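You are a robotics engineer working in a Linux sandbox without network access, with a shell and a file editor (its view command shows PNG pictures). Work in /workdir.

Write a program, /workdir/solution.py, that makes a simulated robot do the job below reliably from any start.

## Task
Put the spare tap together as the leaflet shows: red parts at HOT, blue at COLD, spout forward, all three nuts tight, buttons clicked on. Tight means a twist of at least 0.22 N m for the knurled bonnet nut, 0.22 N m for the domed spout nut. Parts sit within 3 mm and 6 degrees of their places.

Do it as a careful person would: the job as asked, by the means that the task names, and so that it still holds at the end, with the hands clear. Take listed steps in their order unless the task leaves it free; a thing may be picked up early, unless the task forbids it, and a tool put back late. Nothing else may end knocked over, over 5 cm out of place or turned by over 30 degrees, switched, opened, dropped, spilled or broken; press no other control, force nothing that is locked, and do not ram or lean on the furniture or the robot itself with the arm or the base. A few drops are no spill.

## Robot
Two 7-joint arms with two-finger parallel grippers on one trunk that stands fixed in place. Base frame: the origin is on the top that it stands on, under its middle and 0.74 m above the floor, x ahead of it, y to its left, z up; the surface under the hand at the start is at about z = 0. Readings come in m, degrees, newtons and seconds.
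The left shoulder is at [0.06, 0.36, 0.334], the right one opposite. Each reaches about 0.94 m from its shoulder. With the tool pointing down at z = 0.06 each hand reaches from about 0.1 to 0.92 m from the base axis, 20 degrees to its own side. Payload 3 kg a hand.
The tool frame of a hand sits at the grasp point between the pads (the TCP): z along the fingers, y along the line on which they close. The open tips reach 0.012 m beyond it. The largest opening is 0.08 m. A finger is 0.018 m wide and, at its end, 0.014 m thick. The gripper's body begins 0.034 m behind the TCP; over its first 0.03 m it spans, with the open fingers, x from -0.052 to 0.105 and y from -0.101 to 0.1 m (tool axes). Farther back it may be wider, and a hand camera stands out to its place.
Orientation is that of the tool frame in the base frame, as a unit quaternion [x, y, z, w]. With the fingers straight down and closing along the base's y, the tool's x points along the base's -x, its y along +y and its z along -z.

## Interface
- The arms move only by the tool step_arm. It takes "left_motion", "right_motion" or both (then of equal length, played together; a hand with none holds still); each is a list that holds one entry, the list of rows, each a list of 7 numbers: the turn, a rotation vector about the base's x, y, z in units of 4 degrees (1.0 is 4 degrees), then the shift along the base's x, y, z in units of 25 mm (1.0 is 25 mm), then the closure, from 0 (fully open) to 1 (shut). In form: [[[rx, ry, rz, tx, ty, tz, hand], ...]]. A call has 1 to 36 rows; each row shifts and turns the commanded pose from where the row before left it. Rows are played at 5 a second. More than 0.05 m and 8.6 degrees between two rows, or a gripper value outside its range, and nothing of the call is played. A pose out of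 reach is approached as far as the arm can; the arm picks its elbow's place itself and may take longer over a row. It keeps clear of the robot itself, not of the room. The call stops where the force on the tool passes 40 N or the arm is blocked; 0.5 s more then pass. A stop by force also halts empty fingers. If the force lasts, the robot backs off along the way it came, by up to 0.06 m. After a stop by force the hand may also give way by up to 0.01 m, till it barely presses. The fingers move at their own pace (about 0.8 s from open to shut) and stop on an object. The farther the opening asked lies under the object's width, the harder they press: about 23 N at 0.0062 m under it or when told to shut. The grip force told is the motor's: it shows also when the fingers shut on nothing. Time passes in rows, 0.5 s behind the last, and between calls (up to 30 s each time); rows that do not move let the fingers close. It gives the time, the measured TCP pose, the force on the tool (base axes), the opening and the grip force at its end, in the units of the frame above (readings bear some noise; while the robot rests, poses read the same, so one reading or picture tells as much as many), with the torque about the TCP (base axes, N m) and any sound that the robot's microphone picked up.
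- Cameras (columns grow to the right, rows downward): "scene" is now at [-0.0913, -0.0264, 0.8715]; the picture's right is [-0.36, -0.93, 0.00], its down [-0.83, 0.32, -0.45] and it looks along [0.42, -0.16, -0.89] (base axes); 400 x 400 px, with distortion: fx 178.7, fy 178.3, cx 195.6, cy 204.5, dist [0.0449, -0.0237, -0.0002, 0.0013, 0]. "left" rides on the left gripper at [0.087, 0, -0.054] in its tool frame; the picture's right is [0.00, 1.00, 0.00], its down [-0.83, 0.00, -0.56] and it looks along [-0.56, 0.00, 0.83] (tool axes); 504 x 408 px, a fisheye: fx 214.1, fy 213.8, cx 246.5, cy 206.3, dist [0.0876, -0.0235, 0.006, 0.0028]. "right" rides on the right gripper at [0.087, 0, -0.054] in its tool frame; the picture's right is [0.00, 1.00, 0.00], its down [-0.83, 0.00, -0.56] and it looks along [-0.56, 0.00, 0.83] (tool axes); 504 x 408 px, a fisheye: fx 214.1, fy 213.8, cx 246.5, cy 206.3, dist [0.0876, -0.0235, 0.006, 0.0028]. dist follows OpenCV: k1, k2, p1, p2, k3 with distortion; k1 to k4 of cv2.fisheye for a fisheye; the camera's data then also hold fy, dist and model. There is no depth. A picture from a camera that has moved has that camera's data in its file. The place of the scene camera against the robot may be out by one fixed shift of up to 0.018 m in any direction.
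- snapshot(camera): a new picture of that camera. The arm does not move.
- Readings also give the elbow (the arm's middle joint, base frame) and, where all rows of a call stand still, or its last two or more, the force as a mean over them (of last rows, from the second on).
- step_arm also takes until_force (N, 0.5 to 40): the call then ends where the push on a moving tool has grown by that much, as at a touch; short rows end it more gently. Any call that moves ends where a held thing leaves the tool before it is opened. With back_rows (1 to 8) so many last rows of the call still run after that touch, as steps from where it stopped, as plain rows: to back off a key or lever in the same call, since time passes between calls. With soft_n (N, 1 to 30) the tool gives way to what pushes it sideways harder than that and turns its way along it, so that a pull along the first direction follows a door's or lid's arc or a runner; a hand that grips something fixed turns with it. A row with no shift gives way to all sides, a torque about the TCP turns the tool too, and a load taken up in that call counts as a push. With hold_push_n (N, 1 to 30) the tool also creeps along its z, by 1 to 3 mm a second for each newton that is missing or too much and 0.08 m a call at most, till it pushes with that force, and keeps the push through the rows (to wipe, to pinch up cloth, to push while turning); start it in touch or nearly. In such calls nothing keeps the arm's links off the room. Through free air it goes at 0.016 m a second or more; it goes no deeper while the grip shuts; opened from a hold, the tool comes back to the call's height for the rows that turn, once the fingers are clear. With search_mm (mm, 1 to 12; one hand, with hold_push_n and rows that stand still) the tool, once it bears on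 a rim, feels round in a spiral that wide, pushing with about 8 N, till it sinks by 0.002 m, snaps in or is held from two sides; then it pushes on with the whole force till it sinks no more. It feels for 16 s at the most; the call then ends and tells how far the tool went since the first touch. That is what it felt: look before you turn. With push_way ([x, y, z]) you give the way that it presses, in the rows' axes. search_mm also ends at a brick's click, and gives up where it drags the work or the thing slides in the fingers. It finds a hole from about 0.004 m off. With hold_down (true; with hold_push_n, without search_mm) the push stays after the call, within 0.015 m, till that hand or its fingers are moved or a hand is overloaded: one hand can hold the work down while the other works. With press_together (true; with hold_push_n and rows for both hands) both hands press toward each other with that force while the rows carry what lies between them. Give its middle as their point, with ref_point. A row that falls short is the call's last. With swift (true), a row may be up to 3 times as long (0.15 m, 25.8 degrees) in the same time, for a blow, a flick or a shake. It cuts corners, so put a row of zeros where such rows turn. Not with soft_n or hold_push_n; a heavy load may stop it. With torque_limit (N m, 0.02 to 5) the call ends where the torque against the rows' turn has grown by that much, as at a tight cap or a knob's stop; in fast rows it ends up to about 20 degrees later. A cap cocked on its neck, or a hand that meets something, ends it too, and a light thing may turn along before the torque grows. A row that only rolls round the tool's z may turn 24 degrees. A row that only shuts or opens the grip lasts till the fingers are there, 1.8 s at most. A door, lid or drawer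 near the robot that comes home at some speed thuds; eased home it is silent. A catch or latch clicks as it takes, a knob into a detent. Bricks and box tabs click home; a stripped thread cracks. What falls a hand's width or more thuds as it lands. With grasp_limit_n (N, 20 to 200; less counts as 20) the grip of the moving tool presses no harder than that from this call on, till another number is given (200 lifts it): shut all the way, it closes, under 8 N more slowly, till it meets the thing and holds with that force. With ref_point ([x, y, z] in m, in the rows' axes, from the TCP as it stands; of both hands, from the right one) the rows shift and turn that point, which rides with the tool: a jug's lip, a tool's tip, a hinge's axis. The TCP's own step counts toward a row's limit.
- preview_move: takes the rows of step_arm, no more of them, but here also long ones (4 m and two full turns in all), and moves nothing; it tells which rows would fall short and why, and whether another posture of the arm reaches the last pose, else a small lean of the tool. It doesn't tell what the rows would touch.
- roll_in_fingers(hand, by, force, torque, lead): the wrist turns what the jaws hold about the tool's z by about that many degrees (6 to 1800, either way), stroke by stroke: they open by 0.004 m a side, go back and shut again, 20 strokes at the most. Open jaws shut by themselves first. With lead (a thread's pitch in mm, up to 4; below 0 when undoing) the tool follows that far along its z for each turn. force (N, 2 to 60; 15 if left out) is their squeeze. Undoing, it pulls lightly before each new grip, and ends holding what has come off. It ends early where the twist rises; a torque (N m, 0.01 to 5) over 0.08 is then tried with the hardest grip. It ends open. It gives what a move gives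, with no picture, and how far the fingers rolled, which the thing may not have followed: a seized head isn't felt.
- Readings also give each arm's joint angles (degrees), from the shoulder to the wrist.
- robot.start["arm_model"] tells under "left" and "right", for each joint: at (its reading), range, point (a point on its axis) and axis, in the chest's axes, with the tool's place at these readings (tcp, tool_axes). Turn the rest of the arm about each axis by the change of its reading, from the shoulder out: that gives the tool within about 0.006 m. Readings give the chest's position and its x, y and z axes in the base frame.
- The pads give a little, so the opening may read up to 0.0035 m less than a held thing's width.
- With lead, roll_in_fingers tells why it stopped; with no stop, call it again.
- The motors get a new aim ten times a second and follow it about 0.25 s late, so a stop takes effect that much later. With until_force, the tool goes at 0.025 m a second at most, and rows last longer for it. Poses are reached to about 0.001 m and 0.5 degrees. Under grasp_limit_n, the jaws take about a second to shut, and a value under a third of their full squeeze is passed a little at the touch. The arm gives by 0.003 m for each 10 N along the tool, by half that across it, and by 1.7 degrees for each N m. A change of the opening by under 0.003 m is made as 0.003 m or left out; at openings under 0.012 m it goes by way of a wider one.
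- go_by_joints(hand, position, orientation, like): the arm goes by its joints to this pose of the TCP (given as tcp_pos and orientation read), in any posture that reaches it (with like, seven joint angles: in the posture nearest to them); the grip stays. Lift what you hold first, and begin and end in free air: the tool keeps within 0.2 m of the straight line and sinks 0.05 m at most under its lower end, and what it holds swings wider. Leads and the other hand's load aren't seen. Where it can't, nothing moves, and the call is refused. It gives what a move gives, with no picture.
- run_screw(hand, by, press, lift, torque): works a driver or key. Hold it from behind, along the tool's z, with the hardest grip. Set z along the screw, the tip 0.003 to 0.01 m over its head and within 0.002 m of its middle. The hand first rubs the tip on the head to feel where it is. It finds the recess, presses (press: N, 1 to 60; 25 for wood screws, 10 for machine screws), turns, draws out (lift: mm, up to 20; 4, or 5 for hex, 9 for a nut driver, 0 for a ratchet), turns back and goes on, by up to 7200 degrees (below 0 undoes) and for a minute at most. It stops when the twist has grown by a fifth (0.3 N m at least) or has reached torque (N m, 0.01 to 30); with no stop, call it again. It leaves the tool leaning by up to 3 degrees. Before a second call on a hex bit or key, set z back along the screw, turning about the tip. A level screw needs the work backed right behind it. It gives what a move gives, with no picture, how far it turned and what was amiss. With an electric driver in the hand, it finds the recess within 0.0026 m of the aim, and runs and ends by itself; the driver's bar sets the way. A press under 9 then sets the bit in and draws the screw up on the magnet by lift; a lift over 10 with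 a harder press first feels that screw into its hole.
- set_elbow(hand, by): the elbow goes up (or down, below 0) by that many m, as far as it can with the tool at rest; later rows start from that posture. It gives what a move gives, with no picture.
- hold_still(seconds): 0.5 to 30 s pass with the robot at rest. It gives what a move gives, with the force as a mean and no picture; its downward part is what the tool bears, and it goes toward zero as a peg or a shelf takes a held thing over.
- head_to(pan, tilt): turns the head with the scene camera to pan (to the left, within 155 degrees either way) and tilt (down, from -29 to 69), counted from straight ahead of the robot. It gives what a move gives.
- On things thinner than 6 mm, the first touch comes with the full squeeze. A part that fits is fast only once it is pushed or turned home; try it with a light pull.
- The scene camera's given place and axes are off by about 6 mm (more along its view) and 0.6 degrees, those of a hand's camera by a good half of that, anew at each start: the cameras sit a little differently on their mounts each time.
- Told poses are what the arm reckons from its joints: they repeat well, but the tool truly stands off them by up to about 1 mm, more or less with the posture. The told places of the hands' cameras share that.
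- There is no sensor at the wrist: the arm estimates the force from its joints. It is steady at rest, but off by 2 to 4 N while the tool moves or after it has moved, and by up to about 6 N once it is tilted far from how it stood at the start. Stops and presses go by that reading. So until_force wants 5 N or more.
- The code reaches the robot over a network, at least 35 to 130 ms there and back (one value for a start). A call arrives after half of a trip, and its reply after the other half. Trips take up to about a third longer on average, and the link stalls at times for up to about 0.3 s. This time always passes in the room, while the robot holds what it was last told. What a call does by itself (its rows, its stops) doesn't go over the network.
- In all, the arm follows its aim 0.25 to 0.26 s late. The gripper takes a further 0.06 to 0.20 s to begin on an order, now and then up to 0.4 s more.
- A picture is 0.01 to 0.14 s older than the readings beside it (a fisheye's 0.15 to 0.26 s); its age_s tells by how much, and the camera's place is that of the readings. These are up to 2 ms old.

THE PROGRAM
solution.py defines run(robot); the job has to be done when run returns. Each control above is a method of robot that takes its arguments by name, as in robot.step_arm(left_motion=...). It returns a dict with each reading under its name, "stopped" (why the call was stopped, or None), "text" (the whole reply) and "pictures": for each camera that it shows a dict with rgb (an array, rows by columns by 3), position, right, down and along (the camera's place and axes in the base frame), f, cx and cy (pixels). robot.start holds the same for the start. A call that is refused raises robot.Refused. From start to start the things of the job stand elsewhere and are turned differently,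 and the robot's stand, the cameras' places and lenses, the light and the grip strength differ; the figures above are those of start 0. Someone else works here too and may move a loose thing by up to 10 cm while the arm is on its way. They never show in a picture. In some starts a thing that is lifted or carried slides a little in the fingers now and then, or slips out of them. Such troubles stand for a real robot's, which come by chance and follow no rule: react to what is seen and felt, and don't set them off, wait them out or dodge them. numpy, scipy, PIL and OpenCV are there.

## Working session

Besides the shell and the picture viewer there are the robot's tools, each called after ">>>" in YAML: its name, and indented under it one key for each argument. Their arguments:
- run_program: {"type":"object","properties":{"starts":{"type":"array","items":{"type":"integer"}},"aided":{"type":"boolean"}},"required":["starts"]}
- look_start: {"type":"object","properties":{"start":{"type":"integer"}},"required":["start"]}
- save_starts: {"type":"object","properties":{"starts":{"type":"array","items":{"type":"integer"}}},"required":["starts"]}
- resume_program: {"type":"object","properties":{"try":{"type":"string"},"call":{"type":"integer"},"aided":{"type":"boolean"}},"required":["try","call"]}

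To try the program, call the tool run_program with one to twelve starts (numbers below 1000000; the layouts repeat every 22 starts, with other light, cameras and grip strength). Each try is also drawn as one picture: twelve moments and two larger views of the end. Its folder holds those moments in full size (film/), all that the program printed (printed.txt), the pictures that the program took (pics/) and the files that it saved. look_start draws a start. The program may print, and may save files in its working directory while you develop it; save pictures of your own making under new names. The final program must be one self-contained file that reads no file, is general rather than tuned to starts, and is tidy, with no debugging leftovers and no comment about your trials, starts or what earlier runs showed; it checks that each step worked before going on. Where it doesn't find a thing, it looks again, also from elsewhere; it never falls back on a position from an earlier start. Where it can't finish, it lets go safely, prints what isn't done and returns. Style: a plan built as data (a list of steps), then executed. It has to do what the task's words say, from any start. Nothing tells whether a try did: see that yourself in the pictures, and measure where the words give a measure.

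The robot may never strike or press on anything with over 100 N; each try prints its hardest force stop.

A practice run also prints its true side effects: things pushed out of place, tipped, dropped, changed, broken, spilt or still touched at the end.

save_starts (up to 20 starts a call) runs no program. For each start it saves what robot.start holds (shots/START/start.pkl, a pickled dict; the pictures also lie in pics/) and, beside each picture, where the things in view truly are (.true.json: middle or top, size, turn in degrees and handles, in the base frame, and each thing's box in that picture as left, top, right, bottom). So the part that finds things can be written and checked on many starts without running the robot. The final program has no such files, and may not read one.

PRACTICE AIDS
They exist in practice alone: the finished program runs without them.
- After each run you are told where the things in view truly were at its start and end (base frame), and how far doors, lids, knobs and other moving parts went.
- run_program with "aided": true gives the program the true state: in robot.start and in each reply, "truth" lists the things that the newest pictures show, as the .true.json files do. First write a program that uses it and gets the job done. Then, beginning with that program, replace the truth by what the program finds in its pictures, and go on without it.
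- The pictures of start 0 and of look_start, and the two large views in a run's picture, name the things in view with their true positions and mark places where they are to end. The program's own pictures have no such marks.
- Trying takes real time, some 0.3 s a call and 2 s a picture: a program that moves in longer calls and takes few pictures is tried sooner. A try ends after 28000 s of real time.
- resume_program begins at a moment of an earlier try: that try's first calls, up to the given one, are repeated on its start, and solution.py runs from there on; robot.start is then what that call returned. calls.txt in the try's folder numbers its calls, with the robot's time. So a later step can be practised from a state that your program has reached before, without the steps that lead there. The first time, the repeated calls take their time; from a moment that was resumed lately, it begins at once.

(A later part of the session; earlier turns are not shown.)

```bash
cd /workdir; cat src/a_head.py src/g_arm.py
```

```text
"""Assemble the spare tap as its leaflet shows.

The hand cameras survey the table, find the tap and calibrate themselves on
its three brass ports. The leaflet is held as a list of steps; each step finds
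its part, picks it, fits it and checks the result before the next one begins.

Lengths are in metres and angles in degrees, in the robot's base frame, unless
a table says millimetres.
"""
import collections
import copy
import functools
import itertools
from dataclasses import dataclass, field, replace

import cv2
import numpy as np
from scipy import ndimage, stats
from scipy.spatial.transform import Rotation

MM = 0.001
UP = np.array([0.0, 0.0, 1.0])


class Trouble(Exception):
    """Something did not go as it should; the step may be tried again."""


# ---------------------------------------------------------------- geometry

def vec(*values):
    return np.array(values, float)


def unit(v):
    return v / (np.linalg.norm(v, axis=-1, keepdims=True) + 1e-12)


def cross(a, b):
    return a[..., [1, 2, 0]] * b[..., [2, 0, 1]] - a[..., [2, 0, 1]] * b[..., [1, 2, 0]]


def length(v):
    return float(np.linalg.norm(v))


def turn(axis, degrees):
    """Rotation matrix about 'x', 'y', 'z' or a vector."""
    axis = np.eye(3)["xyz".index(axis)] if isinstance(axis, str) else unit(axis)
    return Rotation.from_rotvec(axis * degrees, degrees=True).as_matrix()


def wrap(degrees):
    return (degrees + 180.0) % 360.0 - 180.0


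def bearing(v):
    return float(np.degrees(np.arctan2(v[1], v[0])))


def angle_between(a, b):
    return float(np.degrees(np.arccos(np.clip(unit(a) @ unit(b), -1, 1))))


def angle_apart(one, other):
    """Between two orientations."""
    return float(np.degrees(Rotation.from_matrix(one @ other.T).magnitude()))


@dataclass
class Pose:
    """A place and an orientation; a @ b puts b, given in a's frame, into a's parent frame."""
    p: np.ndarray
    R: np.ndarray = field(default_factory=lambda: np.eye(3))

    def __matmul__(self, other):
        if isinstance(other, Pose):
            return Pose(self.p + self.R @ other.p, self.R @ other.R)
        return self.p + np.asarray(other) @ self.R.T

    def __add__(self, shift):
        return Pose(self.p + shift, self.R)

    def inverse(self):
        return Pose(-self.R.T @ self.p, self.R.T)

    def local(self, points):
        return (np.asarray(points) - self.p) @ self.R

    def nudged(self, change):
        """Shifted by change[:3] and turned about its own origin by change[3:] (radians)."""
        return Pose(self.p + change[:3], Rotation.from_rotvec(change[3:]).as_matrix() @ self.R)


def pointing_down(yaw=0.0, pitch=0.0, roll=0.0):
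    """Tool orientation; the camera looks along yaw, and pitch raises it over the fingers."""
    return turn("z", yaw) @ turn("x", roll) @ turn("y", pitch) @ np.diag([-1.0, 1.0, -1.0])


# ---------------------------------------------------------------- arms

FULL_OPENING = 0.08
WRIST_BACK, WRIST_ASIDE = 0.207, 0.088      # the wrist's centre from the TCP
WRIST_REACH = (0.215, 0.712)                # of the wrist's centre from the shoulder
TWIST_RANGE = 150.0                         # either side of the middle
TUCKED = 0.36                               # from the shoulder, for a swing round it


def straight(start, goal, stride=0.03, swing=7.5):
    """Poses on the straight way to the goal, a row apart."""
    spin = Rotation.from_matrix(goal.R @ start.R.T).as_rotvec()
    count = max(1, int(np.ceil(max(length(goal.p - start.p) / stride, np.degrees(length(spin)) / swing))))
    return [start.nudged(np.concatenate([goal.p - start.p, spin]) * k / count) for k in range(1, count + 1)]


def camera_at(place, orientation):
    """The tool's pose that puts its camera at this place."""
    return Pose(place - orientation @ CAMERA_MOUNT.p, orientation)


class Arm:
    """One arm: its readings, its reach, its moves and its camera."""

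    def __init__(self, robot, side):
        self.robot, self.side = robot, side
        self.sign = 1 if side == "left" else -1
        self.shoulder = np.array(robot.start["chest position"]) + robot.start["arm_model"][side]["point"][0]
        self.twist_middle = -45.0 * self.sign
        self.parking = self.from_polar((60 * self.sign, TUCKED, 0.36, 0, 0, 0))
        self.correction, self.gain = np.zeros(6), np.ones(3)
        self.closure = 0.0
        self.held = None        # a sighting in the tool's frame
        self.snags = []         # poses that the hand was kept from reaching, each with a cost for trying it again
        self.heard = ""
        self._read(robot.start)

    def _read(self, reply):
        def value(name):
            return np.array(reply[f"{self.side}_{name}"], float)
        self.pose = Pose(value("tcp_pos"), Rotation.from_quat(value("orientation")).as_matrix())
        self.force, self.opening, self.elbow = value("wrist_force"), float(value("opening")), value("elbow")
        self.heard += "".join(line for line in reply.get("text", "").splitlines() if line.startswith("heard"))
        return reply.get("stopped")

    # Poses about the shoulder: azimuth, radius, height, lean (two numbers) and twist.

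    def polar(self, pose):
        offset = pose.p - self.shoulder
        azimuth = bearing(offset)
        local = turn("z", -azimuth) @ pose.R @ pointing_down()
        lean = unit(cross(UP, local[:, 2])) * angle_between(UP, local[:, 2])
        twist = bearing((Rotation.from_rotvec(-lean, degrees=True).as_matrix() @ local)[:, 0])
        twist = self.twist_middle + wrap(twist - self.twist_middle)
        return vec(azimuth, length(offset[:2]), pose.p[2], lean[0], lean[1], twist)

    def from_polar(self, polar):
        azimuth, radius, height, lean_x, lean_y, twist = polar
        place = self.shoulder * (1, 1, 0) + turn("z", azimuth) @ vec(radius, 0, height)
        lean = Rotation.from_rotvec([lean_x, lean_y, 0], degrees=True).as_matrix()
        return Pose(place, turn("z", azimuth) @ lean @ pointing_down(twist))

    def twist(self, pose):
        """The wrist's twist from the middle of its range."""
        return self.polar(pose)[5] - self.twist_middle

    def wrist(self, pose):
        """Where the wrist's centre is when the tool has this pose."""
        along = pose.R[:, 2]
        flange = pose.p - WRIST_BACK * along
        outward = unit((flange - self.shoulder) * (1, 1, 0))
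        return flange - WRIST_ASIDE * unit(cross(along, cross(UP, outward)))

    def spare_reach(self, pose):
        span = length(self.wrist(pose) - self.shoulder)
        return min(span - WRIST_REACH[0], WRIST_REACH[1] - span)

    def reaches(self, pose):
        return self.spare_reach(pose) > 0 and abs(self.twist(pose)) < TWIST_RANGE

    def within_reach(self, pose):
        """The pose, moved toward or away from the shoulder as far as the reach needs."""
        outward = unit((pose.p - self.shoulder) * (1, 1, 0))
        shifts = sorted(np.arange(-0.3, 0.3, 0.005), key=abs)
        return next((pose + outward * s for s in shifts if self.spare_reach(pose + outward * s) > 0.012), pose)

    def tucked(self, pose):
        """The pose, drawn in toward the shoulder."""
        offset = (pose.p - self.shoulder) * (1, 1, 0)
        return self.within_reach(pose + unit(offset) * min(TUCKED - length(offset), 0))

    def arc(self, start, goal):
        """A way round the shoulder that keeps the wrist's twist within its range."""
        a, b = self.polar(start), self.polar(goal)
        change = b - a
        shift = np.hypot(np.radians(change[0]) * max(a[1], b[1]), length(change[1:3]))
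        lean = np.radians(length(a[3:5]) + length(b[3:5]))
        swing = abs(change[0] + change[5]) + length(change[3:5]) + abs(change[0]) * lean
        count = max(1, int(np.ceil(max(shift / 0.04, swing / 7.8))))
        return [self.from_polar(a + change * k / count) for k in range(1, count + 1)]

    # Moves

    def _motion(self, poses):
        rows, last = [], self.pose
        for pose in poses:
            spin = Rotation.from_matrix(pose.R @ last.R.T).as_rotvec(degrees=True)
            rows.append([*map(float, spin / 4), *map(float, (pose.p - last.p) / 0.025), self.closure])
            last = pose
        return {f"{self.side}_motion": [rows]}

    def can_follow(self, poses):
        samples = poses[::-1][::len(poses) // 30 + 1][::-1]
        return "would fall short" not in self.robot.preview_move(**self._motion(samples))["text"]

    def play(self, poses, give=1.0, **options):
        """Lead the tool through these poses; gives the reason if the move was stopped.

        While the readings agree with the commanded pose, that pose is the steadier of the two and is kept.
        give widens that agreement for moves in which the work bends the arm.
        """
        for first in range(0, len(poses), 36):
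            rows = poses[first:first + 36]
            if first and length(rows[0].p - self.pose.p) > 0.048:
                break
            start, aim = self.pose, rows[-1]
            stopped = self._read(self.robot.step_arm(**self._motion(rows), **options))
            if stopped:
                way = unit(aim.p - start.p)
                aim, give = Pose(start.p + way * ((self.pose.p - start.p) @ way), aim.R), 1.0
            if length(self.pose.p - aim.p) < 1.3 * MM * give and angle_apart(self.pose.R, aim.R) < 0.6 * give:
                self.pose = aim
            if stopped:
                return stopped
        return None

    def follow(self, poses):
        """Move through free air; tells whether the tool got to the last of these poses."""
        stopped = self.play(list(poses) + [poses[-1]])
        if stopped:
            raise Trouble(f"the {self.side} arm was stopped: {stopped}")
        return length(self.pose.p - poses[-1].p) < 0.012

    def move(self, goal, stride=0.03):
        if not self.follow(straight(self.pose, goal, stride)):
            raise Trouble(f"the {self.side} arm fell short of its aim")

    def snag_cost(self, pose):
        return sum(cost for snag, cost in self.snags if length(pose.p - snag.p) < 0.015 and angle_apart(pose.R, snag.R) < 25)

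    def raise_elbow(self):
        """With the elbow swung out the tool stands well off its told place, so the elbow is kept up."""
        across = unit(cross(UP, self.wrist(self.pose) - self.shoulder))
        for _ in range(2):
            if abs((self.elbow - self.shoulder) @ across) > 0.04:
                self._read(self.robot.set_elbow(hand=self.side, by=0.3))

    def feel(self, goal, force, stride):
        """Move slowly until something resists with this force; tells whether it did."""
        return self.play(straight(self.pose, goal, stride), until_force=force) is not None

    def set_opening(self, opening, **options):
        self.closure = float(np.clip(1 - opening / FULL_OPENING, 0, 1))
        self.play([self.pose], give=4, **options)

    def grips(self):
        """Whether the jaws are shut on something as wide as the part that they are to hold."""
        return self.closure == 1 and max(self.held.kind.grip.width - 0.0055, 0.004) < self.opening < self.held.width + 0.002

    def look(self):
        self.play([self.pose])
        picture = self.robot.snapshot(camera=self.side)["pictures"][self.side]
        return View(picture, self.pose.p, self.opening, self.correction, self.gain)
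```

```bash
cd /workdir; cat src/h_bench.py src/i_scout.py
```

```text
# ---------------------------------------------------------------- what is where

TAP_BODY = ((-47, -136, 0), (47, 136, 30)), ((-31, -130, 0), (31, 130, 50)), ((-12, -160, 0), (12, 160, 8))
# From the tap: the wall, the shelf on its right and the next job on its left.
SURROUNDINGS = ((284, -700, 0), (400, 800, 900)), ((45, -700, 0), (284, -530, 900)), ((-220, 620, 0), (284, 800, 130))
ROBOT_POST = ((-120, -33, 0), (83, 33, 110)), ((-40, -40, 0), (26, 40, 900))
ROBOT_FOOT = Shape.turned([(0, 50, 57)])
ARM_FLANGE = (((-100, -98, 0), (25, 98, 22)),)
ARM_BASE = Shape.turned([(0, 140, 76), (140, 420, 64)])
GRAZE = -0.002      # a last resort, for a hand that feels its way
MARGINS = (GRAZE, 0.0, 0.002, 0.005, 0.010)
BLOCKED = -1.0
HAND_BODY = np.concatenate([box_points(*box, 8 * MM) for box in hand_boxes(0)[:-6]])
WRIST = 0.062 * unit(box_points((-1, -1, -1), (1, 1, 1), 0.25))


def block_tops(frame, boxes):
    return frame @ np.concatenate([box_points(vec(*low[:2], high[2]) * MM, vec(*high) * MM, 1.4 * MM)
                                   for low, high in boxes])


def stamped(heights, *clouds):
    heights = heights.astype(np.float32)
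    for points in clouds:
        np.maximum.at(heights, TABLE.cells(points), points[:, 2])
    return heights


@functools.lru_cache(maxsize=64)
def finger_points(opening):
    return np.concatenate([box_points(*box, 4 * MM) for box in hand_boxes(opening)[-6:]])


def hands_gap(one, other):
    """The room between two hands at these poses, with their jaws half open."""
    boxes = hand_boxes(0.048)
    points = other.local(one @ np.concatenate([HAND_BODY, finger_points(0.048)]))
    points = points[points[:, 2] > -0.13, None]
    return float(np.linalg.norm(np.maximum(boxes[:, 0] - points, points - boxes[:, 1]).clip(0), axis=-1).min(initial=1.0))


class Relief:
    """A height map of what the hands have to keep clear of."""

    def __init__(self, heights):
        heights = cv2.morphologyEx(heights, cv2.MORPH_CLOSE, disc(1))
        self.grown = {}
        for margin in MARGINS:
            grown = (cv2.dilate if margin > 0 else cv2.erode)(heights, disc(round(abs(margin) / TABLE.cell)))
            self.grown[margin] = np.where(grown > 0, grown + margin, -MM)

    def room(self, points):
        """The widest of the margins by which these points stay clear, or BLOCKED."""
        cells, heights = np.ravel_multi_index(TABLE.cells(points), TABLE.shape), points[:, 2]
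        return next((margin for margin in MARGINS[::-1] if (heights > self.grown[margin].take(cells)).all()), BLOCKED)

    def body_room(self, arm, pose):
        points = np.concatenate([pose @ HAND_BODY, arm.wrist(pose) + WRIST])
        return self.room(points) if points[:, 2].min() > 0.005 else BLOCKED


class Bench:
    """What is known about the table: the fixed things, the loose parts and what is on the tap."""

    def __init__(self, tap, arms, views):
        self.tap = tap
        self.loose, self.fitted = [], []
        self.inspected = []     # places that were looked at from close by
        self.shown = np.zeros(TABLE.shape, np.float32)      # the worth of the best view of each cell
        bases = [Pose(arm.shoulder * (1, 1, 0)) for arm in arms]
        self.fixtures = stamped(np.zeros(TABLE.shape), block_tops(tap, TAP_BODY), block_tops(Pose(np.zeros(3)), ROBOT_POST),
                                ROBOT_FOOT.skin, *(block_tops(base, ARM_FLANGE) for base in bases), *(base @ ARM_BASE.skin for base in bases))
        self.fixtures = stamped(np.maximum(self.fixtures, leaflet_heights(views, TABLE, TABLE.xy[..., 0] < tap.p[0] + 0.045)),
                                block_tops(Pose(tap.p), SURROUNDINGS))
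        self.clutter = np.zeros(TABLE.shape)
        self.upset = set()      # the kinds of which a part may have tumbled
        self.old_edges = {}     # by level, those of everything but the tap's parts
        self.top = np.zeros(TABLE.shape, bool)      # where the table is known to be, as things stand round it

    def take_stock(self, views):
        """Find the boards, the spout and the small parts."""
        self.screen(views)
        for boxes in (CARTRIDGE_HOLDER, SPOUT_REST):
            frame = find_board(views, TABLE, boxes, self.covered(TABLE))
            if frame:
                self.fixtures = stamped(self.fixtures, block_tops(frame, boxes))
        self.note_spout(views, TABLE)
        self.note_parts(views, TABLE)
        parts = self.covered(TABLE, *(seen.skin for seen in self.loose if seen.score > LIKELY)) & ~self.covered(TABLE)
        self.clutter = clutter(views, TABLE) * (cv2.dilate(cv2.morphologyEx(np.uint8(parts), cv2.MORPH_CLOSE, disc(8)), disc(2)) == 0)
        self.old_edges = {foot: cv2.dilate(edginess(views, TABLE, foot), disc(2)) * ~parts for foot in (0.0, DECK)}
        standing = [seen.pose.p for seen in self.loose if seen.score > SURE and seen.kind not in (SEAT, SPOUT)]
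        standing = np.concatenate([np.stack(TABLE.cells(np.reshape(standing, (-1, 3))), 1),
                                   np.argwhere((self.fixtures > 0) & (TABLE.xy[..., 0] < self.tap.p[0] + 0.05))])
        hull = cv2.convexHull(standing[:, ::-1].astype(np.int32))
        self.top = cv2.dilate(cv2.fillConvexPoly(np.zeros(TABLE.shape, np.uint8), hull, 1), disc(15)) > 0

    def screen(self, views):
        """Tell the views which cells of the table the fixed things hide from them."""
        heights = stamped(self.fixtures, self.tap @ TAP_BRASS.skin, *(seen.skin for seen in self.fitted))
        points = TABLE.at_height(0.014)
        for view in views:
            rays = points[1::3, 1::3] + np.multiply.outer(np.linspace(0.1, 1, 24) ** 2, view.pose.p - points[1::3, 1::3])
            in_sight = (rays[..., 2] > heights[TABLE.cells(rays)]).all(0)
            view.in_sight = cv2.resize(np.uint8(in_sight), TABLE.shape[::-1], interpolation=cv2.INTER_NEAREST) > 0
            self.shown = np.maximum(self.shown, np.float32(view.worth(points) * view.shows(points)))

    def blind_spot(self):
        """The open place round the tap that the pictures have shown worst."""
        x, y = np.moveaxis(TABLE.xy - self.tap.p[:2], -1, 0)
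        unknown = (cv2.dilate(self.fixtures, disc(5)) == 0) & (np.hypot(x, y) < 0.47) & (x < 0.2) & (y > -0.3) & (TABLE.xy[..., 0] > 0.04)
        for place in self.inspected:
            unknown &= np.linalg.norm(TABLE.xy - place[:2], axis=-1) > 0.07
        worth = cv2.blur(np.minimum(cv2.dilate(self.shown, disc(4)), 6), (21, 21))
        return vec(*TABLE.xy.reshape(-1, 2)[np.where(unknown, worth, np.inf).argmin()], 0)

    def covered(self, grid, *more):
        """The cells of a grid that fixed things, and these clouds of points, cover."""
        return cv2.dilate(stamped(self.fixtures, *more), disc(2))[TABLE.cells(grid.xy)] > 0

    def was_inspected(self, seen):
        return any(length((seen.middle - place)[:2]) < 0.05 for place in self.inspected)

    def believed(self):
        """The sightings but for those doubtful ones that had a close look or may be a piece of the spout."""
        def in_the_spout(seen):
            return any(other.kind is SPOUT and SPOUT_SHAPE.distance(other.pose.local(seen.core)).min() < 0 for other in self.loose)
        return [seen for seen in self.loose if seen.score > SURE or seen.kind is SPOUT
                or not in_the_spout(seen) and (seen.score > LIKELY or not (seen.examined and self.was_inspected(seen)))]

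    def sightings(self, kind):
        """Those that may be a part of this kind, the likeliest first; the tap's own parts lie near it."""
        found = [(seen.score * ramp(length(seen.middle - self.tap.p), 0.72, 0.42), seen) for seen in self.believed() if seen.kind is kind]
        return [seen for odds, seen in sorted(found, key=lambda pair: -pair[0]) if odds > 0.9 * FAINT]

    def note_spout(self, views, grid, last=None):
        seen = views and find_spout(views, grid, self.fixtures, last)
        if seen:
            self.loose = [other for other in self.loose if other.kind is not SPOUT] + [seen]

    def strays(self, views, grid):
        """The parts of upset kinds that these views show on the table, on a board or on the tap's deck."""
        cells, found = TABLE.cells(grid.xy), []
        known = [seen.skin for seen in (*self.loose, *self.fitted) if seen.score > SURE or seen.kind is SPOUT]
        free = cv2.dilate(stamped(np.zeros(TABLE.shape), self.tap @ TAP_BRASS.skin, *known), disc(3)) == 0
        for foot, edges in self.old_edges.items() if self.upset else ():
            level = free & (abs(self.fixtures - foot - 0.007) < 0.01)
            news = (edginess(views, grid, foot) - edges[cells]).clip(0) * level[cells]
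            found += [seen for kind in self.upset for seen in sight_strays(views, kind, grid, foot, news)]
        return found

    def note_parts(self, views, grid):
        """Add what these views show to what is known."""
        spout = [seen.skin for seen in self.sightings(SPOUT)]
        for seen in self.strays(views, grid) + sight_parts(views, grid, self.covered(grid, *spout)):
            rivals = [other for other in self.loose if other.kind is not SPOUT and overlap(seen, other)]
            if all(seen.score > other.score for other in rivals):
                seen.examined = seen.kind not in self.upset
                self.loose = [other for other in self.loose if other not in rivals] + [seen]

    def forget(self, seen):
        self.loose = [other for other in self.loose if other is not seen]

    def relief(self, without=(), bare_port=None, coming=()):
        """Everything that is there or coming, but for some sightings and for what stands on one port."""
        clouds = [seen.skin for seen in self.believed() if seen not in without]
        for points in (self.tap @ TAP_BRASS.skin, *(seen.skin for seen in (*self.fitted, *coming) if seen not in without)):
            if bare_port:
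                points = points[np.linalg.norm((points - self.tap @ PORTS[bare_port])[:, :2], axis=1) > 0.026]
            clouds.append(points)
        return Relief(stamped(self.fixtures, *clouds))


# ---------------------------------------------------------------- moving about and looking

SWEEPS = {  # camera places and attitudes (x, y, z, yaw, pitch) that cover the table
    "left": ((0.44, 0.2, 0.36, 0, 20), (0.28, 0.2, 0.3, -20, 30), (0.13, 0.12, 0.3, -60, 30), (0.29, 0.02, 0.3, -30, 25)),
    "right": ((0.44, 0.02, 0.36, 20, 20), (0.44, -0.18, 0.36, 10, 20), (0.3, -0.16, 0.3, 20, 25), (0.15, -0.16, 0.3, 60, 30),
              (0.44, -0.38, 0.36, 0, 20), (0.26, -0.36, 0.3, 0, 32), (0.2, -0.58, 0.3, -40, 30)),
}


class Scout:
    """Takes the arms over the table and keeps the bench's record up to date."""

    def __init__(self, robot):
        self.robot = robot
        self.arms = [Arm(robot, "left"), Arm(robot, "right")]
        self.bench = self.worker = self.helper = None
        self.assembled = []     # the parts as they are to end

    @staticmethod
    def is_clear(arm, poses, relief, margin):
        """Whether the hand and what it holds have this much room at all these poses."""
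        ahead = finger_points(round(arm.opening if arm.held else FULL_OPENING * (1 - arm.closure), 3))
        if arm.held:
            ahead = np.concatenate([ahead, arm.held.skin[::3]])
        return all(relief.body_room(arm, pose) >= margin and relief.room(pose @ ahead) >= margin for pose in poses)

    def way(self, arm, goal, relief):
        """Poses that lead up, over and down to the goal, clear of everything; or None."""
        def climb(pose, height):
            return [arm.within_reach(pose + UP * rise) for rise in np.arange(0, max(height - pose.p[2], MM), 0.025)]

        def clear(poses, margin):
            return self.is_clear(arm, poses, relief, margin)
        direct = straight(arm.pose, goal)
        if len(direct) <= 4 and clear(direct, 0.005) and abs(arm.twist(goal) - arm.twist(arm.pose)) < 60:
            return direct
        for margin, tuck, height in [*itertools.product([0.010], (False, True), (0.19, 0.25, 0.31, 0.37, 0.43)),
                                     *itertools.product([0.0], (False, True), [0.34])]:
            up, down = climb(arm.pose, height), climb(goal, height)[::-1]
            stops = [up[-1], arm.tucked(up[-1]), arm.tucked(down[0]), down[0]] if tuck else [up[-1], down[0]]
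            over = [arm.within_reach(pose) for a, b in zip(stops, stops[1:]) for pose in arm.arc(a, b)]
            if clear(over, margin) and clear(down[:-1], 0.0 if margin else GRAZE):
                corners = [arm.pose, *up[1:], *over, *down[1:-1], goal]
                return [pose for a, b in zip(corners, corners[1:]) for pose in straight(a, b, 0.046, 8.4)]
        return None

    def route(self, arm, goal, relief=None, onward=()):
        """A clear way to the goal that the arm can follow, and from there on to these poses; or None."""
        path = self.way(arm, goal, relief or self.bench.relief())
        return path if path and arm.can_follow([*path, *onward]) else None

    def park(self, arm):
        if length(arm.pose.p - arm.parking.p) > 0.02 and not self.try_go(arm, arm.parking, alone=False):
            raise Trouble(f"the {arm.side} arm finds no clear way back")

    def other(self, arm):
        return self.arms[1 - self.arms.index(arm)]

    def try_go(self, arm, goal, relief=None, onward=(), alone=True):
        """Travel to the goal if there is a route to it; the other arm first gets out of the way."""
        if alone:
            self.park(self.other(arm))
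        path = (goal is arm.parking or arm.snag_cost(goal) < np.inf) and self.route(arm, goal, relief, onward)
        if path:
            arm.snags.append((goal, 0 if arm.held else np.inf))
        if not (path and arm.follow(path)):
            return False
        arm.snags.pop()
        arm.raise_elbow()
        return True

    def sweep(self, shift=(0, 0, 0)):
        """Pictures of the whole table, by arm, taken from above everything that stands on it."""
        views = {}
        for arm in self.arms:
            arm.closure = 0.0
            arm.move(arm.within_reach(arm.pose + UP * max(0.36 - arm.pose.p[2], 0)))
            arm.move(arm.tucked(arm.pose))
        for arm in self.arms[::-1]:
            arm.follow(arm.arc(arm.pose, arm.parking))
        for arm in self.arms:
            views[arm] = []
            for *place, yaw, pitch in SWEEPS[arm.side]:
                goal = camera_at(vec(*place) + shift, pointing_down(yaw, pitch))
                arm.follow(arm.arc(arm.pose, arm.within_reach(goal)))
                arm.raise_elbow()
                views[arm].append(arm.look())
            arm.move(arm.tucked(arm.pose))
            arm.follow(arm.arc(arm.pose, arm.parking))
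        return views

    def survey(self):
        """Find the tap, calibrate both cameras on it and take stock of the table."""
        for shift in ((0, 0, 0), (-0.04, 0.05, 0.04)):
            views = self.sweep(shift)
            everything = [view for arm in self.arms for view in views[arm]]
            tap = find_tap(everything)
            if tap:
                break
        else:
            raise Trouble("the tap is nowhere to be seen")
        self.worker, self.helper = sorted(self.arms, key=lambda arm: length(arm.shoulder - tap.p))
        for arm in self.arms:
            arm.gain = white_balance(views[arm], tap)
            for view in views[arm]:
                view.balance(arm.gain)
        self.bench = Bench(tap, self.arms, everything)
        close = {arm: self.round_the_tap(arm) for arm in (self.helper, self.worker)}
        for arm, doubt in ((self.worker, 0.005), (self.helper, 0.0003)):
            arm.correction, tap, share = calibrate(close[arm] + nearest_views(views[arm], tap.p, 3), tap, doubt)
            if arm is self.worker and share < 0.15:
                raise Trouble("the tap's ports do not show clearly enough")
            for view in views[arm] + close[arm]:
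                view.correct(arm.correction)
            if arm is self.worker:
                self.bench = Bench(tap, self.arms, everything)
        beyond = self.peek(tap @ vec(0, -0.26, 0), 180)
        self.bench.take_stock(everything + close[self.worker] + [beyond] * bool(beyond))

    def round_the_tap(self, arm):
        """Pictures of the tap's ports from all sides."""
        views = []
        stops = (("hot", -135), ("post", -80), ("cold", -25), ("post", 25), ("hot", 80), ("cold", 135))
        for port, twist in stops if arm is self.worker else stops[::2]:
            place = self.bench.tap @ (PORTS[port] * (1, 1, 0) + UP * 0.16)
            yaw = bearing(place - arm.shoulder) + arm.twist_middle + twist
            if self.try_go(arm, arm.within_reach(Pose(place, pointing_down(yaw)))):
                views.append(arm.look())
        return views

    def peek(self, point, heading, aside=0.07, height=0.24):
        """A picture of this point from the side that the heading names; or None."""
        place = point * (1, 1, 0) + turn("z", heading) @ vec(aside, 0, height)
        relief = self.bench.relief()
        poses = [camera_at(place, pointing_down(yaw, pitch)) for yaw in range(0, 360, 30) for pitch in (10, 25, 40)]
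        harmless = [pose for pose in poses
                    if pose.p[2] > 0.07 or self.bench.clutter[TABLE.cells(pose @ finger_points(FULL_OPENING))].mean() < 0.1]
        for arm in (self.worker, self.helper):
            if arm.held:
                continue
            arm.closure = 0.0
            poses = [pose for pose in harmless if arm.reaches(pose) and self.is_clear(arm, [pose], relief, 0.01)]
            poses.sort(key=lambda pose: angle_between((pose @ CAMERA_MOUNT).R[:, 2], point - place)
                       + 0.15 * abs(arm.twist(pose) - arm.twist(arm.pose)))
            if any(self.try_go(arm, pose, relief) for pose in poses[:3]):
                return arm.look()
        return None

    def scan(self, point, first_heading=0):
        """Pictures of this point from three sides; the parts that they show are noted."""
        views = [view for k in range(3) for view in [self.peek(point, first_heading + 120 * k)] if view]
        self.bench.inspected.append(point)
        self.bench.screen(views)
        self.bench.note_parts(views, Grid.around(point, 0.17, TABLE.cell))
        return views

    def look_twice(self, arm, point, relief):
        """Pictures of this point from straight above, if there is room for that, and from where the hand is."""
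        start = arm.pose
        shift = (point - (start @ CAMERA_MOUNT).p) * (1, 1, 0)
        for share, rise in itertools.product((1.0, 0.6), (0.02, 0.05, 0.08)) if length(shift) > 0.025 else ():
            raised = start + UP * rise
            path = straight(start, raised) + straight(raised, raised + share * shift)
            if all(map(arm.reaches, path)) and self.is_clear(arm, path, relief, 0.005) and arm.can_follow(path):
                arm.follow(path)
                view = arm.look()
                arm.follow(path[-2::-1] + [start])
                return [view, arm.look()]
        return [arm.look()]
```

```bash
cd /workdir; sed -n 1,330p src/j_handle.py
```

```text
# ---------------------------------------------------------------- taking up and setting down

PLAY = 0.010                        # of the open jaws round a part
TIGHT_JAWS = (0.004, 0.0), (0.012, -0.004), (0.012, 0.004)      # where room is short: play, and how far off the middle
RAKING_JAWS = (0.02, -0.008), (0.02, 0.008), (0.034, -0.015), (0.034, 0.015)      # one finger draws the part in
AWKWARD = 12.0                      # a cost from which a better way is worth a search
BASE_CLEARANCE = 0.094              # that the robot keeps between a hand's body and the axis of an arm's base
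MOST_ROLL = 27                      # of a grip in which the spout can be set down upright
STAND_OFF = 0.13                    # of a hand from the spout before and after it is passed on
LIFT = 0.04                         # from a grasp to the pose from which the hand looks and comes down
FINGER_COST = {BLOCKED: np.inf, GRAZE: 24.0, 0.0: 9.0, 0.002: 4.0, 0.005: 1.5, 0.010: 0.0}
BODY_COST = {BLOCKED: np.inf, GRAZE: 32.0, 0.0: 16.0, 0.002: 9.0, 0.005: 2.5, 0.010: 0.0}


@dataclass
class Approach:
    """A way to come down to a part: the tool's pose in the part's frame, and the jaws' opening.

    To take the part up, grasp is that pose once the jaws have shut, and suits tells whether it can be fitted so.
    To shove it along the table, the tool goes on by the vector shove, and may bear on it with so many newtons.
    """
    cost: float
    arm: Arm
    entry: Pose
    opening: float
    grasp: Pose = None
    suits: bool = False
    shove: np.ndarray = None
    bears: float = 0.0

    def goal(self, seen):
        return seen.pose @ self.entry

    def hover(self, seen):
        return self.arm.within_reach(self.goal(seen) + UP * LIFT)


def least_cost(approaches):
    return min((approach.cost for approach in approaches), default=np.inf)


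def unlike(approaches):
    """The approaches without those that are much like a better one."""
    kept = []
    for approach in approaches:
        if all(other.arm is not approach.arm or angle_apart(other.entry.R, approach.entry.R) > 14 for other in kept):
            kept.append(approach)
            yield approach


def part_grasp(kind, pitch, aside):
    """The tool's pose on an upright part, with the fingertips' lowest corner at the grip's height."""
    R = pointing_down(0, pitch)
    aside = np.clip(aside - np.clip(pitch / 4, -5, 5) * MM, -6 * MM, 6 * MM)
    rise = max((aside - corner) * R[2, 0] for corner in (-0.009, 0.009))
    return Pose(UP * (kind.grip.height + rise) - R @ vec(aside, 0, 0.012), R)


def shoving_poses(seen, way):
    """Poses of the open hand for a shove, each with the force that it bears down with.

    One fingertip is in the hole of a ring or of the spout's hub, low behind a part, or on top of a squat one.
    """
    top, ahead = max(seen.pose.p, seen.pose @ (UP * seen.kind.height), key=lambda point: point[2]), unit(way)
    stands = abs(seen.pose.R[2, 2]) > 0.9
    if seen.kind in (RING, SPOUT):
        tips = [(top - UP * min(0.008, seen.kind.height - 0.002), yaw, 0) for yaw in range(0, 360, 15) if stands]
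    else:
        behind = seen.middle * (1, 1, 0) - ahead * (((seen.middle - seen.skin) @ ahead).max() + 0.012) + UP * seen.skin[:, 2].min()
        tips = [(behind + UP * 0.002 + cross(UP, ahead) * off, yaw, 0) for off in (0, -0.004, 0.004) for yaw in range(0, 360, 90)]
        tips += [(top + UP * MM + ahead * seen.kind.radius / 2, yaw, 6) for yaw in range(0, 360, 15) if stands and seen.kind.height < 2 * seen.kind.radius]
    for (tip, yaw, bears), side, pitch in itertools.product(tips, (-1, 1), (-15, 0, 15, 25, 35, 45, 54)):
        R = pointing_down(bearing(way) + yaw, pitch)
        yield Pose(tip - R @ vec(-0.009 * np.sign(pitch), side * (FULL_OPENING / 2 + 0.007), 0.012), R), bears


def shoved(seen, way):
    """A part after a shove; the spout's nozzle trails after its hub."""
    tail = 2 * (seen.middle - seen.pose.p)
    swing = bearing(tail - way) - bearing(tail) if seen.kind is SPOUT else 0
    return replace(seen, pose=Pose(seen.pose.p + way, turn("z", swing) @ seen.pose.R))


def tube_grasp(station, roll, yaw=0.0, pitch=0.0):
    """The tool's pose on the spout's tube; at yaw 0 the camera is on the side of the hub."""
    R = turn("x", roll) @ pointing_down(yaw, pitch)
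    return TUBE @ Pose(vec(station, 0, 0) - R @ vec(0, 0, 0.003), R)


def roll_round_tube(grasp):
    behind = -TUBE.R.T @ grasp.R[:, 2]
    return float(np.degrees(np.arctan2(-behind[1], behind[2])))


def level_roll(spout):
    """The roll round the tube of a grip from straight above."""
    return roll_round_tube(Pose(np.zeros(3), spout.R.T @ pointing_down()))


def part_grasps(seen, tight):
    """Ways to grip a small part, each as (cost, grasp, whether it suits the fitting)."""
    grip = seen.kind.grip
    pitches = (-22, -15, -7, 0, 7, 14, 21, 28, 35, 40, 45, 50) if tight else (-15, 0, 10, 20, 30, 40)
    for pitch, aside in itertools.product(pitches, (-4, 0, 4) if tight else (0,)):
        grasp = part_grasp(seen.kind, pitch, aside * MM)
        suits = abs(pitch) <= grip.lean and (aside == 0 or grip.lean > 0)
        for yaw in range(0, 360, 5 if tight else 10):
            yield abs(pitch) / 12 + abs(aside) / 4, Pose(np.zeros(3), turn("z", yaw)) @ grasp, suits


def release(held):
    """The pose over the origin in which to let go of a part: as upright as the hand's room over the table allows."""
    if not held.fallen:
        return settled(held.kind, SPOUT_AT_REST if held.kind is SPOUT else np.eye(3))
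    options = []
    for pitch in range(-51, 67, 3):
        tool = Pose(np.zeros(3), pointing_down(0, pitch))
        foot, tips, body = ((tool @ points)[:, 2].min() for points in (held.skin, finger_points(0), HAND_BODY))
        floor = min(foot, tips, body - 0.008)
        if foot - floor < 0.007:
            options.append(settled(held.kind, tool.R @ held.pose.R) + UP * (foot - floor))
    return max(options, key=lambda pose: pose.R[2, 2])


def righting_grasps(seen, tight):
    """The same for a fallen part, which is gripped across its axis and is righted by a change of the hand's pitch."""
    axis, height = seen.pose.R[:, 2], seen.kind.height
    point, ground = seen.pose @ (UP * max(height / 2, height - 0.014)), seen.skin[:, 2].min()
    upside_down = axis[2] < -0.7
    for yaw, pitch in itertools.product((0,) if upside_down else (bearing(axis), bearing(-axis)), range(-27, 58, 6)):
        R = pointing_down(yaw, pitch)
        pose = Pose(point - 0.006 * R[:, 2], R)
        grasp = seen.pose.inverse() @ (pose + UP * max(ground + 0.001 - (pose @ finger_points(0))[:, 2].min(), 0))
        if seen.kind.shape.distance(grasp @ HAND_BODY).min() > 0.003:
            lean = angle_between(release(replace(seen, pose=grasp.inverse())).R[:, 2], UP) - 90 * upside_down
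            for spin in range(0, 360, 10) if upside_down else (0,):
                yield max(lean - 6, 0) / 2, Pose(np.zeros(3), turn("z", spin)) @ grasp, False


def sees_through_hub(grasp):
    """Whether the camera looks down the hub's bore in this grip, as it must to lead the spout onto its post."""
    camera = grasp @ CAMERA_MOUNT.p
    return length(camera[:2]) < 0.011 and camera[2] > 0.07 and abs(roll_round_tube(grasp)) < 11


def spout_grasps(seen, tight):
    """The same for the spout, which is gripped by its tube."""
    level = level_roll(seen.pose)
    grasps = [(abs(station - 0.075) / 0.01 + abs(pitch - 18) / 10 + abs(roll) / 5, tube_grasp(station, roll, 0, pitch))
              for station, roll, pitch in itertools.product((0.067, 0.075, 0.083), (-8, 0, 8), (10, 18, 26)) if abs(level) < 40]
    stations = np.arange(0.03, 0.125, 0.01) if tight else (0.04, 0.055, 0.07, 0.09)
    for station, lean, yaw, pitch in itertools.product(stations, range(-30, 31, 10), (0, 180), range(-15, 50, 15)):
        cost = abs(station - 0.05) / 0.02 + abs(pitch - 5) / 15 + min(abs(wrap(level + lean)), 35) / 15 + abs(lean) / 30
        cost += 6 * (abs(level) < 50 and abs(level + lean) > MOST_ROLL)
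        grasps.append((cost, tube_grasp(station, level + lean, yaw, pitch)))
    return [(cost, grasp, sees_through_hub(grasp)) for cost, grasp in grasps
            if SPOUT_SHAPE.distance(grasp @ HAND_BODY[::3]).min() > 0.004]


def next_grasp(seen):
    """The grasp in which a part is to be taken up from where it rests, or None if any side will do."""
    if seen.kind is SPOUT:
        return tube_grasp(0.075, 0, 0, 18)
    return min(righting_grasps(seen, False), key=lambda option: option[0])[1] if abs(seen.pose.R[2, 2]) < 0.7 else None


class Handler(Scout):
    """Finds parts, takes them up and sets them aside."""

    def __init__(self, robot):
        super().__init__(robot)
        self.spout_moved = False
        self.missed = []        # places where a close look did not show the part

    def rate(self, seen, relief, tight=False, jaws=((PLAY, 0.0),)):
        """The approaches to a part that an arm reaches and that have room."""
        width, grasps = seen.width, spout_grasps if seen.kind is SPOUT else righting_grasps if seen.fallen else part_grasps
        for cost, grasp, suits in grasps(seen, tight):
            for play, off in jaws:
                entry = grasp @ Pose(vec(0, off, 0))
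                pose = seen.pose @ entry
                fingers = pose @ finger_points(width + play)
                room = FINGER_COST[relief.room(fingers)]
                if room == np.inf or off and relief.room(seen.core + off * pose.R[:, 1]) < 0:
                    continue
                total = cost + room + 3 * tight + abs(off) / 0.001 + self.finger_cost(seen, fingers)
                for arm in self.arms:
                    fits = suits and arm is self.worker and abs(off) < 0.005
                    extra = self.arm_cost(arm, pose, relief) + 6 * (not fits)
                    if extra < np.inf:
                        yield Approach(total + extra, arm, entry, width + play, grasp, fits)

    def finger_cost(self, seen, fingers):
        """For fingers that come down on something unknown."""
        low = fingers[fingers[:, 2] < 0.022]
        low = low[seen.kind.shape.distance(seen.pose.local(low)) > 0.009]
        return 5 * self.bench.clutter[TABLE.cells(low)].sum() / (len(low) + 30)

    def arm_cost(self, arm, pose, relief):
        """For a pose near the arm's limits, near the other arm, with little room for the hand or like one that has failed."""
        if (spare := arm.spare_reach(pose)) < 0 or (twist := abs(arm.twist(pose))) > TWIST_RANGE:
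            return np.inf
        other = self.other(arm)
        base = min((arm.shoulder[:2], other.shoulder[:2]), key=lambda base: length(pose.p[:2] - base))
        if length(pose.p[:2] - base) < 0.22 and np.hypot(*((pose @ HAND_BODY)[:, :2] - base).T).min() < BASE_CLEARANCE:
            return np.inf
        return (BODY_COST[relief.body_room(arm, pose)] + twist / 150 + 4 * ramp(spare, 0.025, 0) + 2 * (arm is self.helper)
                + 4 * ramp(arm.spare_reach(pose + UP * LIFT), 0.012, 0)
                + 16 * ramp(length(arm.wrist(pose) - other.shoulder), 0.32, 0.2) + arm.snag_cost(pose))

    def approaches(self, seen, without=(), coming=()):
        """The ways to take up a part, the best first."""
        relief = self.bench.relief(without=[seen, *without], coming=coming)
        found = list(self.rate(seen, relief))
        for jaws, awkward in ((TIGHT_JAWS, AWKWARD), (RAKING_JAWS, 2 * AWKWARD)):
            if least_cost(found) > awkward:
                found += self.rate(seen, relief, True, jaws)
        return sorted(found, key=lambda approach: approach.cost)

    def shoves(self, seen):
        """The ways to shove a part to where the fixed things leave room to take it up, the best first."""
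        bench, found = self.bench, []
        fixed, others, everything = (bench.relief(without=things) for things in (bench.loose, [seen], []))
        for heading, distance in itertools.product(range(0, 360, 30 if seen.kind is SPOUT else 15), (0.025, 0.045, 0.07)):
            way = turn("z", heading) @ vec(distance, 0, 0)
            shifts = np.linspace(0, way, 6)
            if others.room(np.concatenate([shoved(seen, shift).core for shift in shifts[1:]])) < 0:
                continue
            then = least_cost(self.rate(shoved(seen, way), fixed))
            for pose, bears in shoving_poses(seen, way) if then < np.inf else ():
                fingers = pose @ finger_points(FULL_OPENING)
                room = FINGER_COST[others.room(np.concatenate(fingers + shifts[:, None]))]
                if room == np.inf or seen.kind is not RING and everything.room(np.concatenate([fingers, pose @ HAND_BODY])) == BLOCKED:
                    continue
                for arm in self.arms:
                    cost = max(self.arm_cost(arm, pose + shift, others) for shift in shifts[::5])
                    cost += then + room + bears + distance / 0.02 + self.finger_cost(seen, fingers)
                    if cost < np.inf:
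                        found.append(Approach(cost, arm, seen.pose.inverse() @ pose, FULL_OPENING, shove=way + unit(way) * 0.004, bears=bears))
        return sorted(found, key=lambda approach: approach.cost)

    def look_closely(self, arm, seen, relief):
        """The part as the hand's camera sees it now, or None if it is not there."""
        views = self.look_twice(arm, seen.middle, relief)
        if seen.kind is SPOUT:
            now = fit_spout(views, seen.pose, (3, 2))
            return now if now.score > FAINT and length(now.middle - seen.middle) < 0.006 else None
        self.bench.screen(views)
        views = [view for view in views if view.shows(seen.middle[None])[0]] or views
        now = sight_among(views, seen.kind, [seen.pose], 0.006)[0] if seen.fallen else sight_again(views, seen)
        return now if now.score > (FAINT if seen.fallen else 0.36) else None

    def come_down(self, seen, approaches):
        """Bring a hand down to a part by the first approach that has a way; gives that, or None if the part has gone."""
        bench, kind = self.bench, seen.kind
        relief, everything = bench.relief(without=[seen]), bench.relief()
        for approach in itertools.islice(unlike(approaches), 40):
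            arm = approach.arm
            arm.closure = 1 - max(seen.width + PLAY, approach.opening) / FULL_OPENING
            hover, goal = approach.hover(seen), approach.goal(seen)
            slant = [pose for pose in straight(hover, goal, 0.006) if length((pose.p - goal.p)[:2]) > 0.003]
            if self.is_clear(arm, slant, everything, GRAZE) and self.try_go(arm, hover, relief, [goal]):
                break
            arm.snags.append((goal, 2 * AWKWARD))
        else:
            raise Trouble(f"no arm finds a way to the {kind.name}")
        if now := self.look_closely(arm, seen, relief):
            seen.pose = now.pose
        elif all(length(place - seen.middle) > 0.006 for place in self.missed):
            self.missed.append(seen.middle)
            bench.forget(seen)
            self.look_for(seen)
            return None
        goal = approach.goal(seen)
        arm.closure = 1 - approach.opening / FULL_OPENING
        arm.move(approach.hover(seen))
        if arm.feel(goal, 8, 4 * MM) and arm.pose.p[2] > goal.p[2] + 0.002:
            arm.snags.append((goal, AWKWARD))
            raise Trouble(f"the hand met something over the {kind.name}")
        bench.forget(seen)
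        return approach

    def take(self, seen, approaches):
        """Take up a part; gives the approach by which that was done, or None if the part has gone."""
        approach = self.come_down(seen, approaches)
        if approach:
            arm = approach.arm
            short = arm.pose.R.T @ (approach.goal(seen).p - arm.pose.p)
            self.close_on(arm, replace(seen, pose=approach.grasp.inverse() + short))
            arm.move(arm.pose + UP * 0.004)
            arm.move(approach.hover(seen), 0.012)
            self.check_grip(arm)
        return approach

    def shove(self, seen, most_cost):
        """Shove a part out of a tight place; tells whether there was a way to."""
        shoves = [approach for approach in self.shoves(seen) if approach.cost < most_cost]
        approach = shoves and self.come_down(seen, shoves)
        if approach:
            arm = approach.arm
            arm.snags.append((arm.pose, AWKWARD))
            if approach.bears:
                arm.play([arm.pose] * 8 + straight(arm.pose, arm.pose + approach.shove, 3 * MM),
                         hold_push_n=approach.bears, push_way=[0, 0, -1])
            else:
                arm.feel(arm.pose + approach.shove, 12, 4 * MM)
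                arm.move(arm.pose + unit(approach.shove) * -0.002)
            self.withdraw(arm)
            self.bench.upset |= {seen.kind} - {SPOUT}
            self.look_for(shoved(seen, approach.shove))
        return bool(shoves)

    @staticmethod
    def withdraw(arm):
        arm.move(arm.within_reach(arm.pose + UP * 0.05), 0.012)

    def close_on(self, arm, held, squeeze=None):
        arm.play([arm.pose])
        arm.set_opening(0, grasp_limit_n=squeeze or held.kind.grip.squeeze)
        arm.play([arm.pose] * 2, give=4)
        arm.held = held
        self.check_grip(arm)

    @staticmethod
    def check_grip(arm):
        if not arm.grips():
            raise Trouble(f"the {arm.held.kind.name} is not between the fingers as it should be")

    @staticmethod
    def let_go(arm):
```

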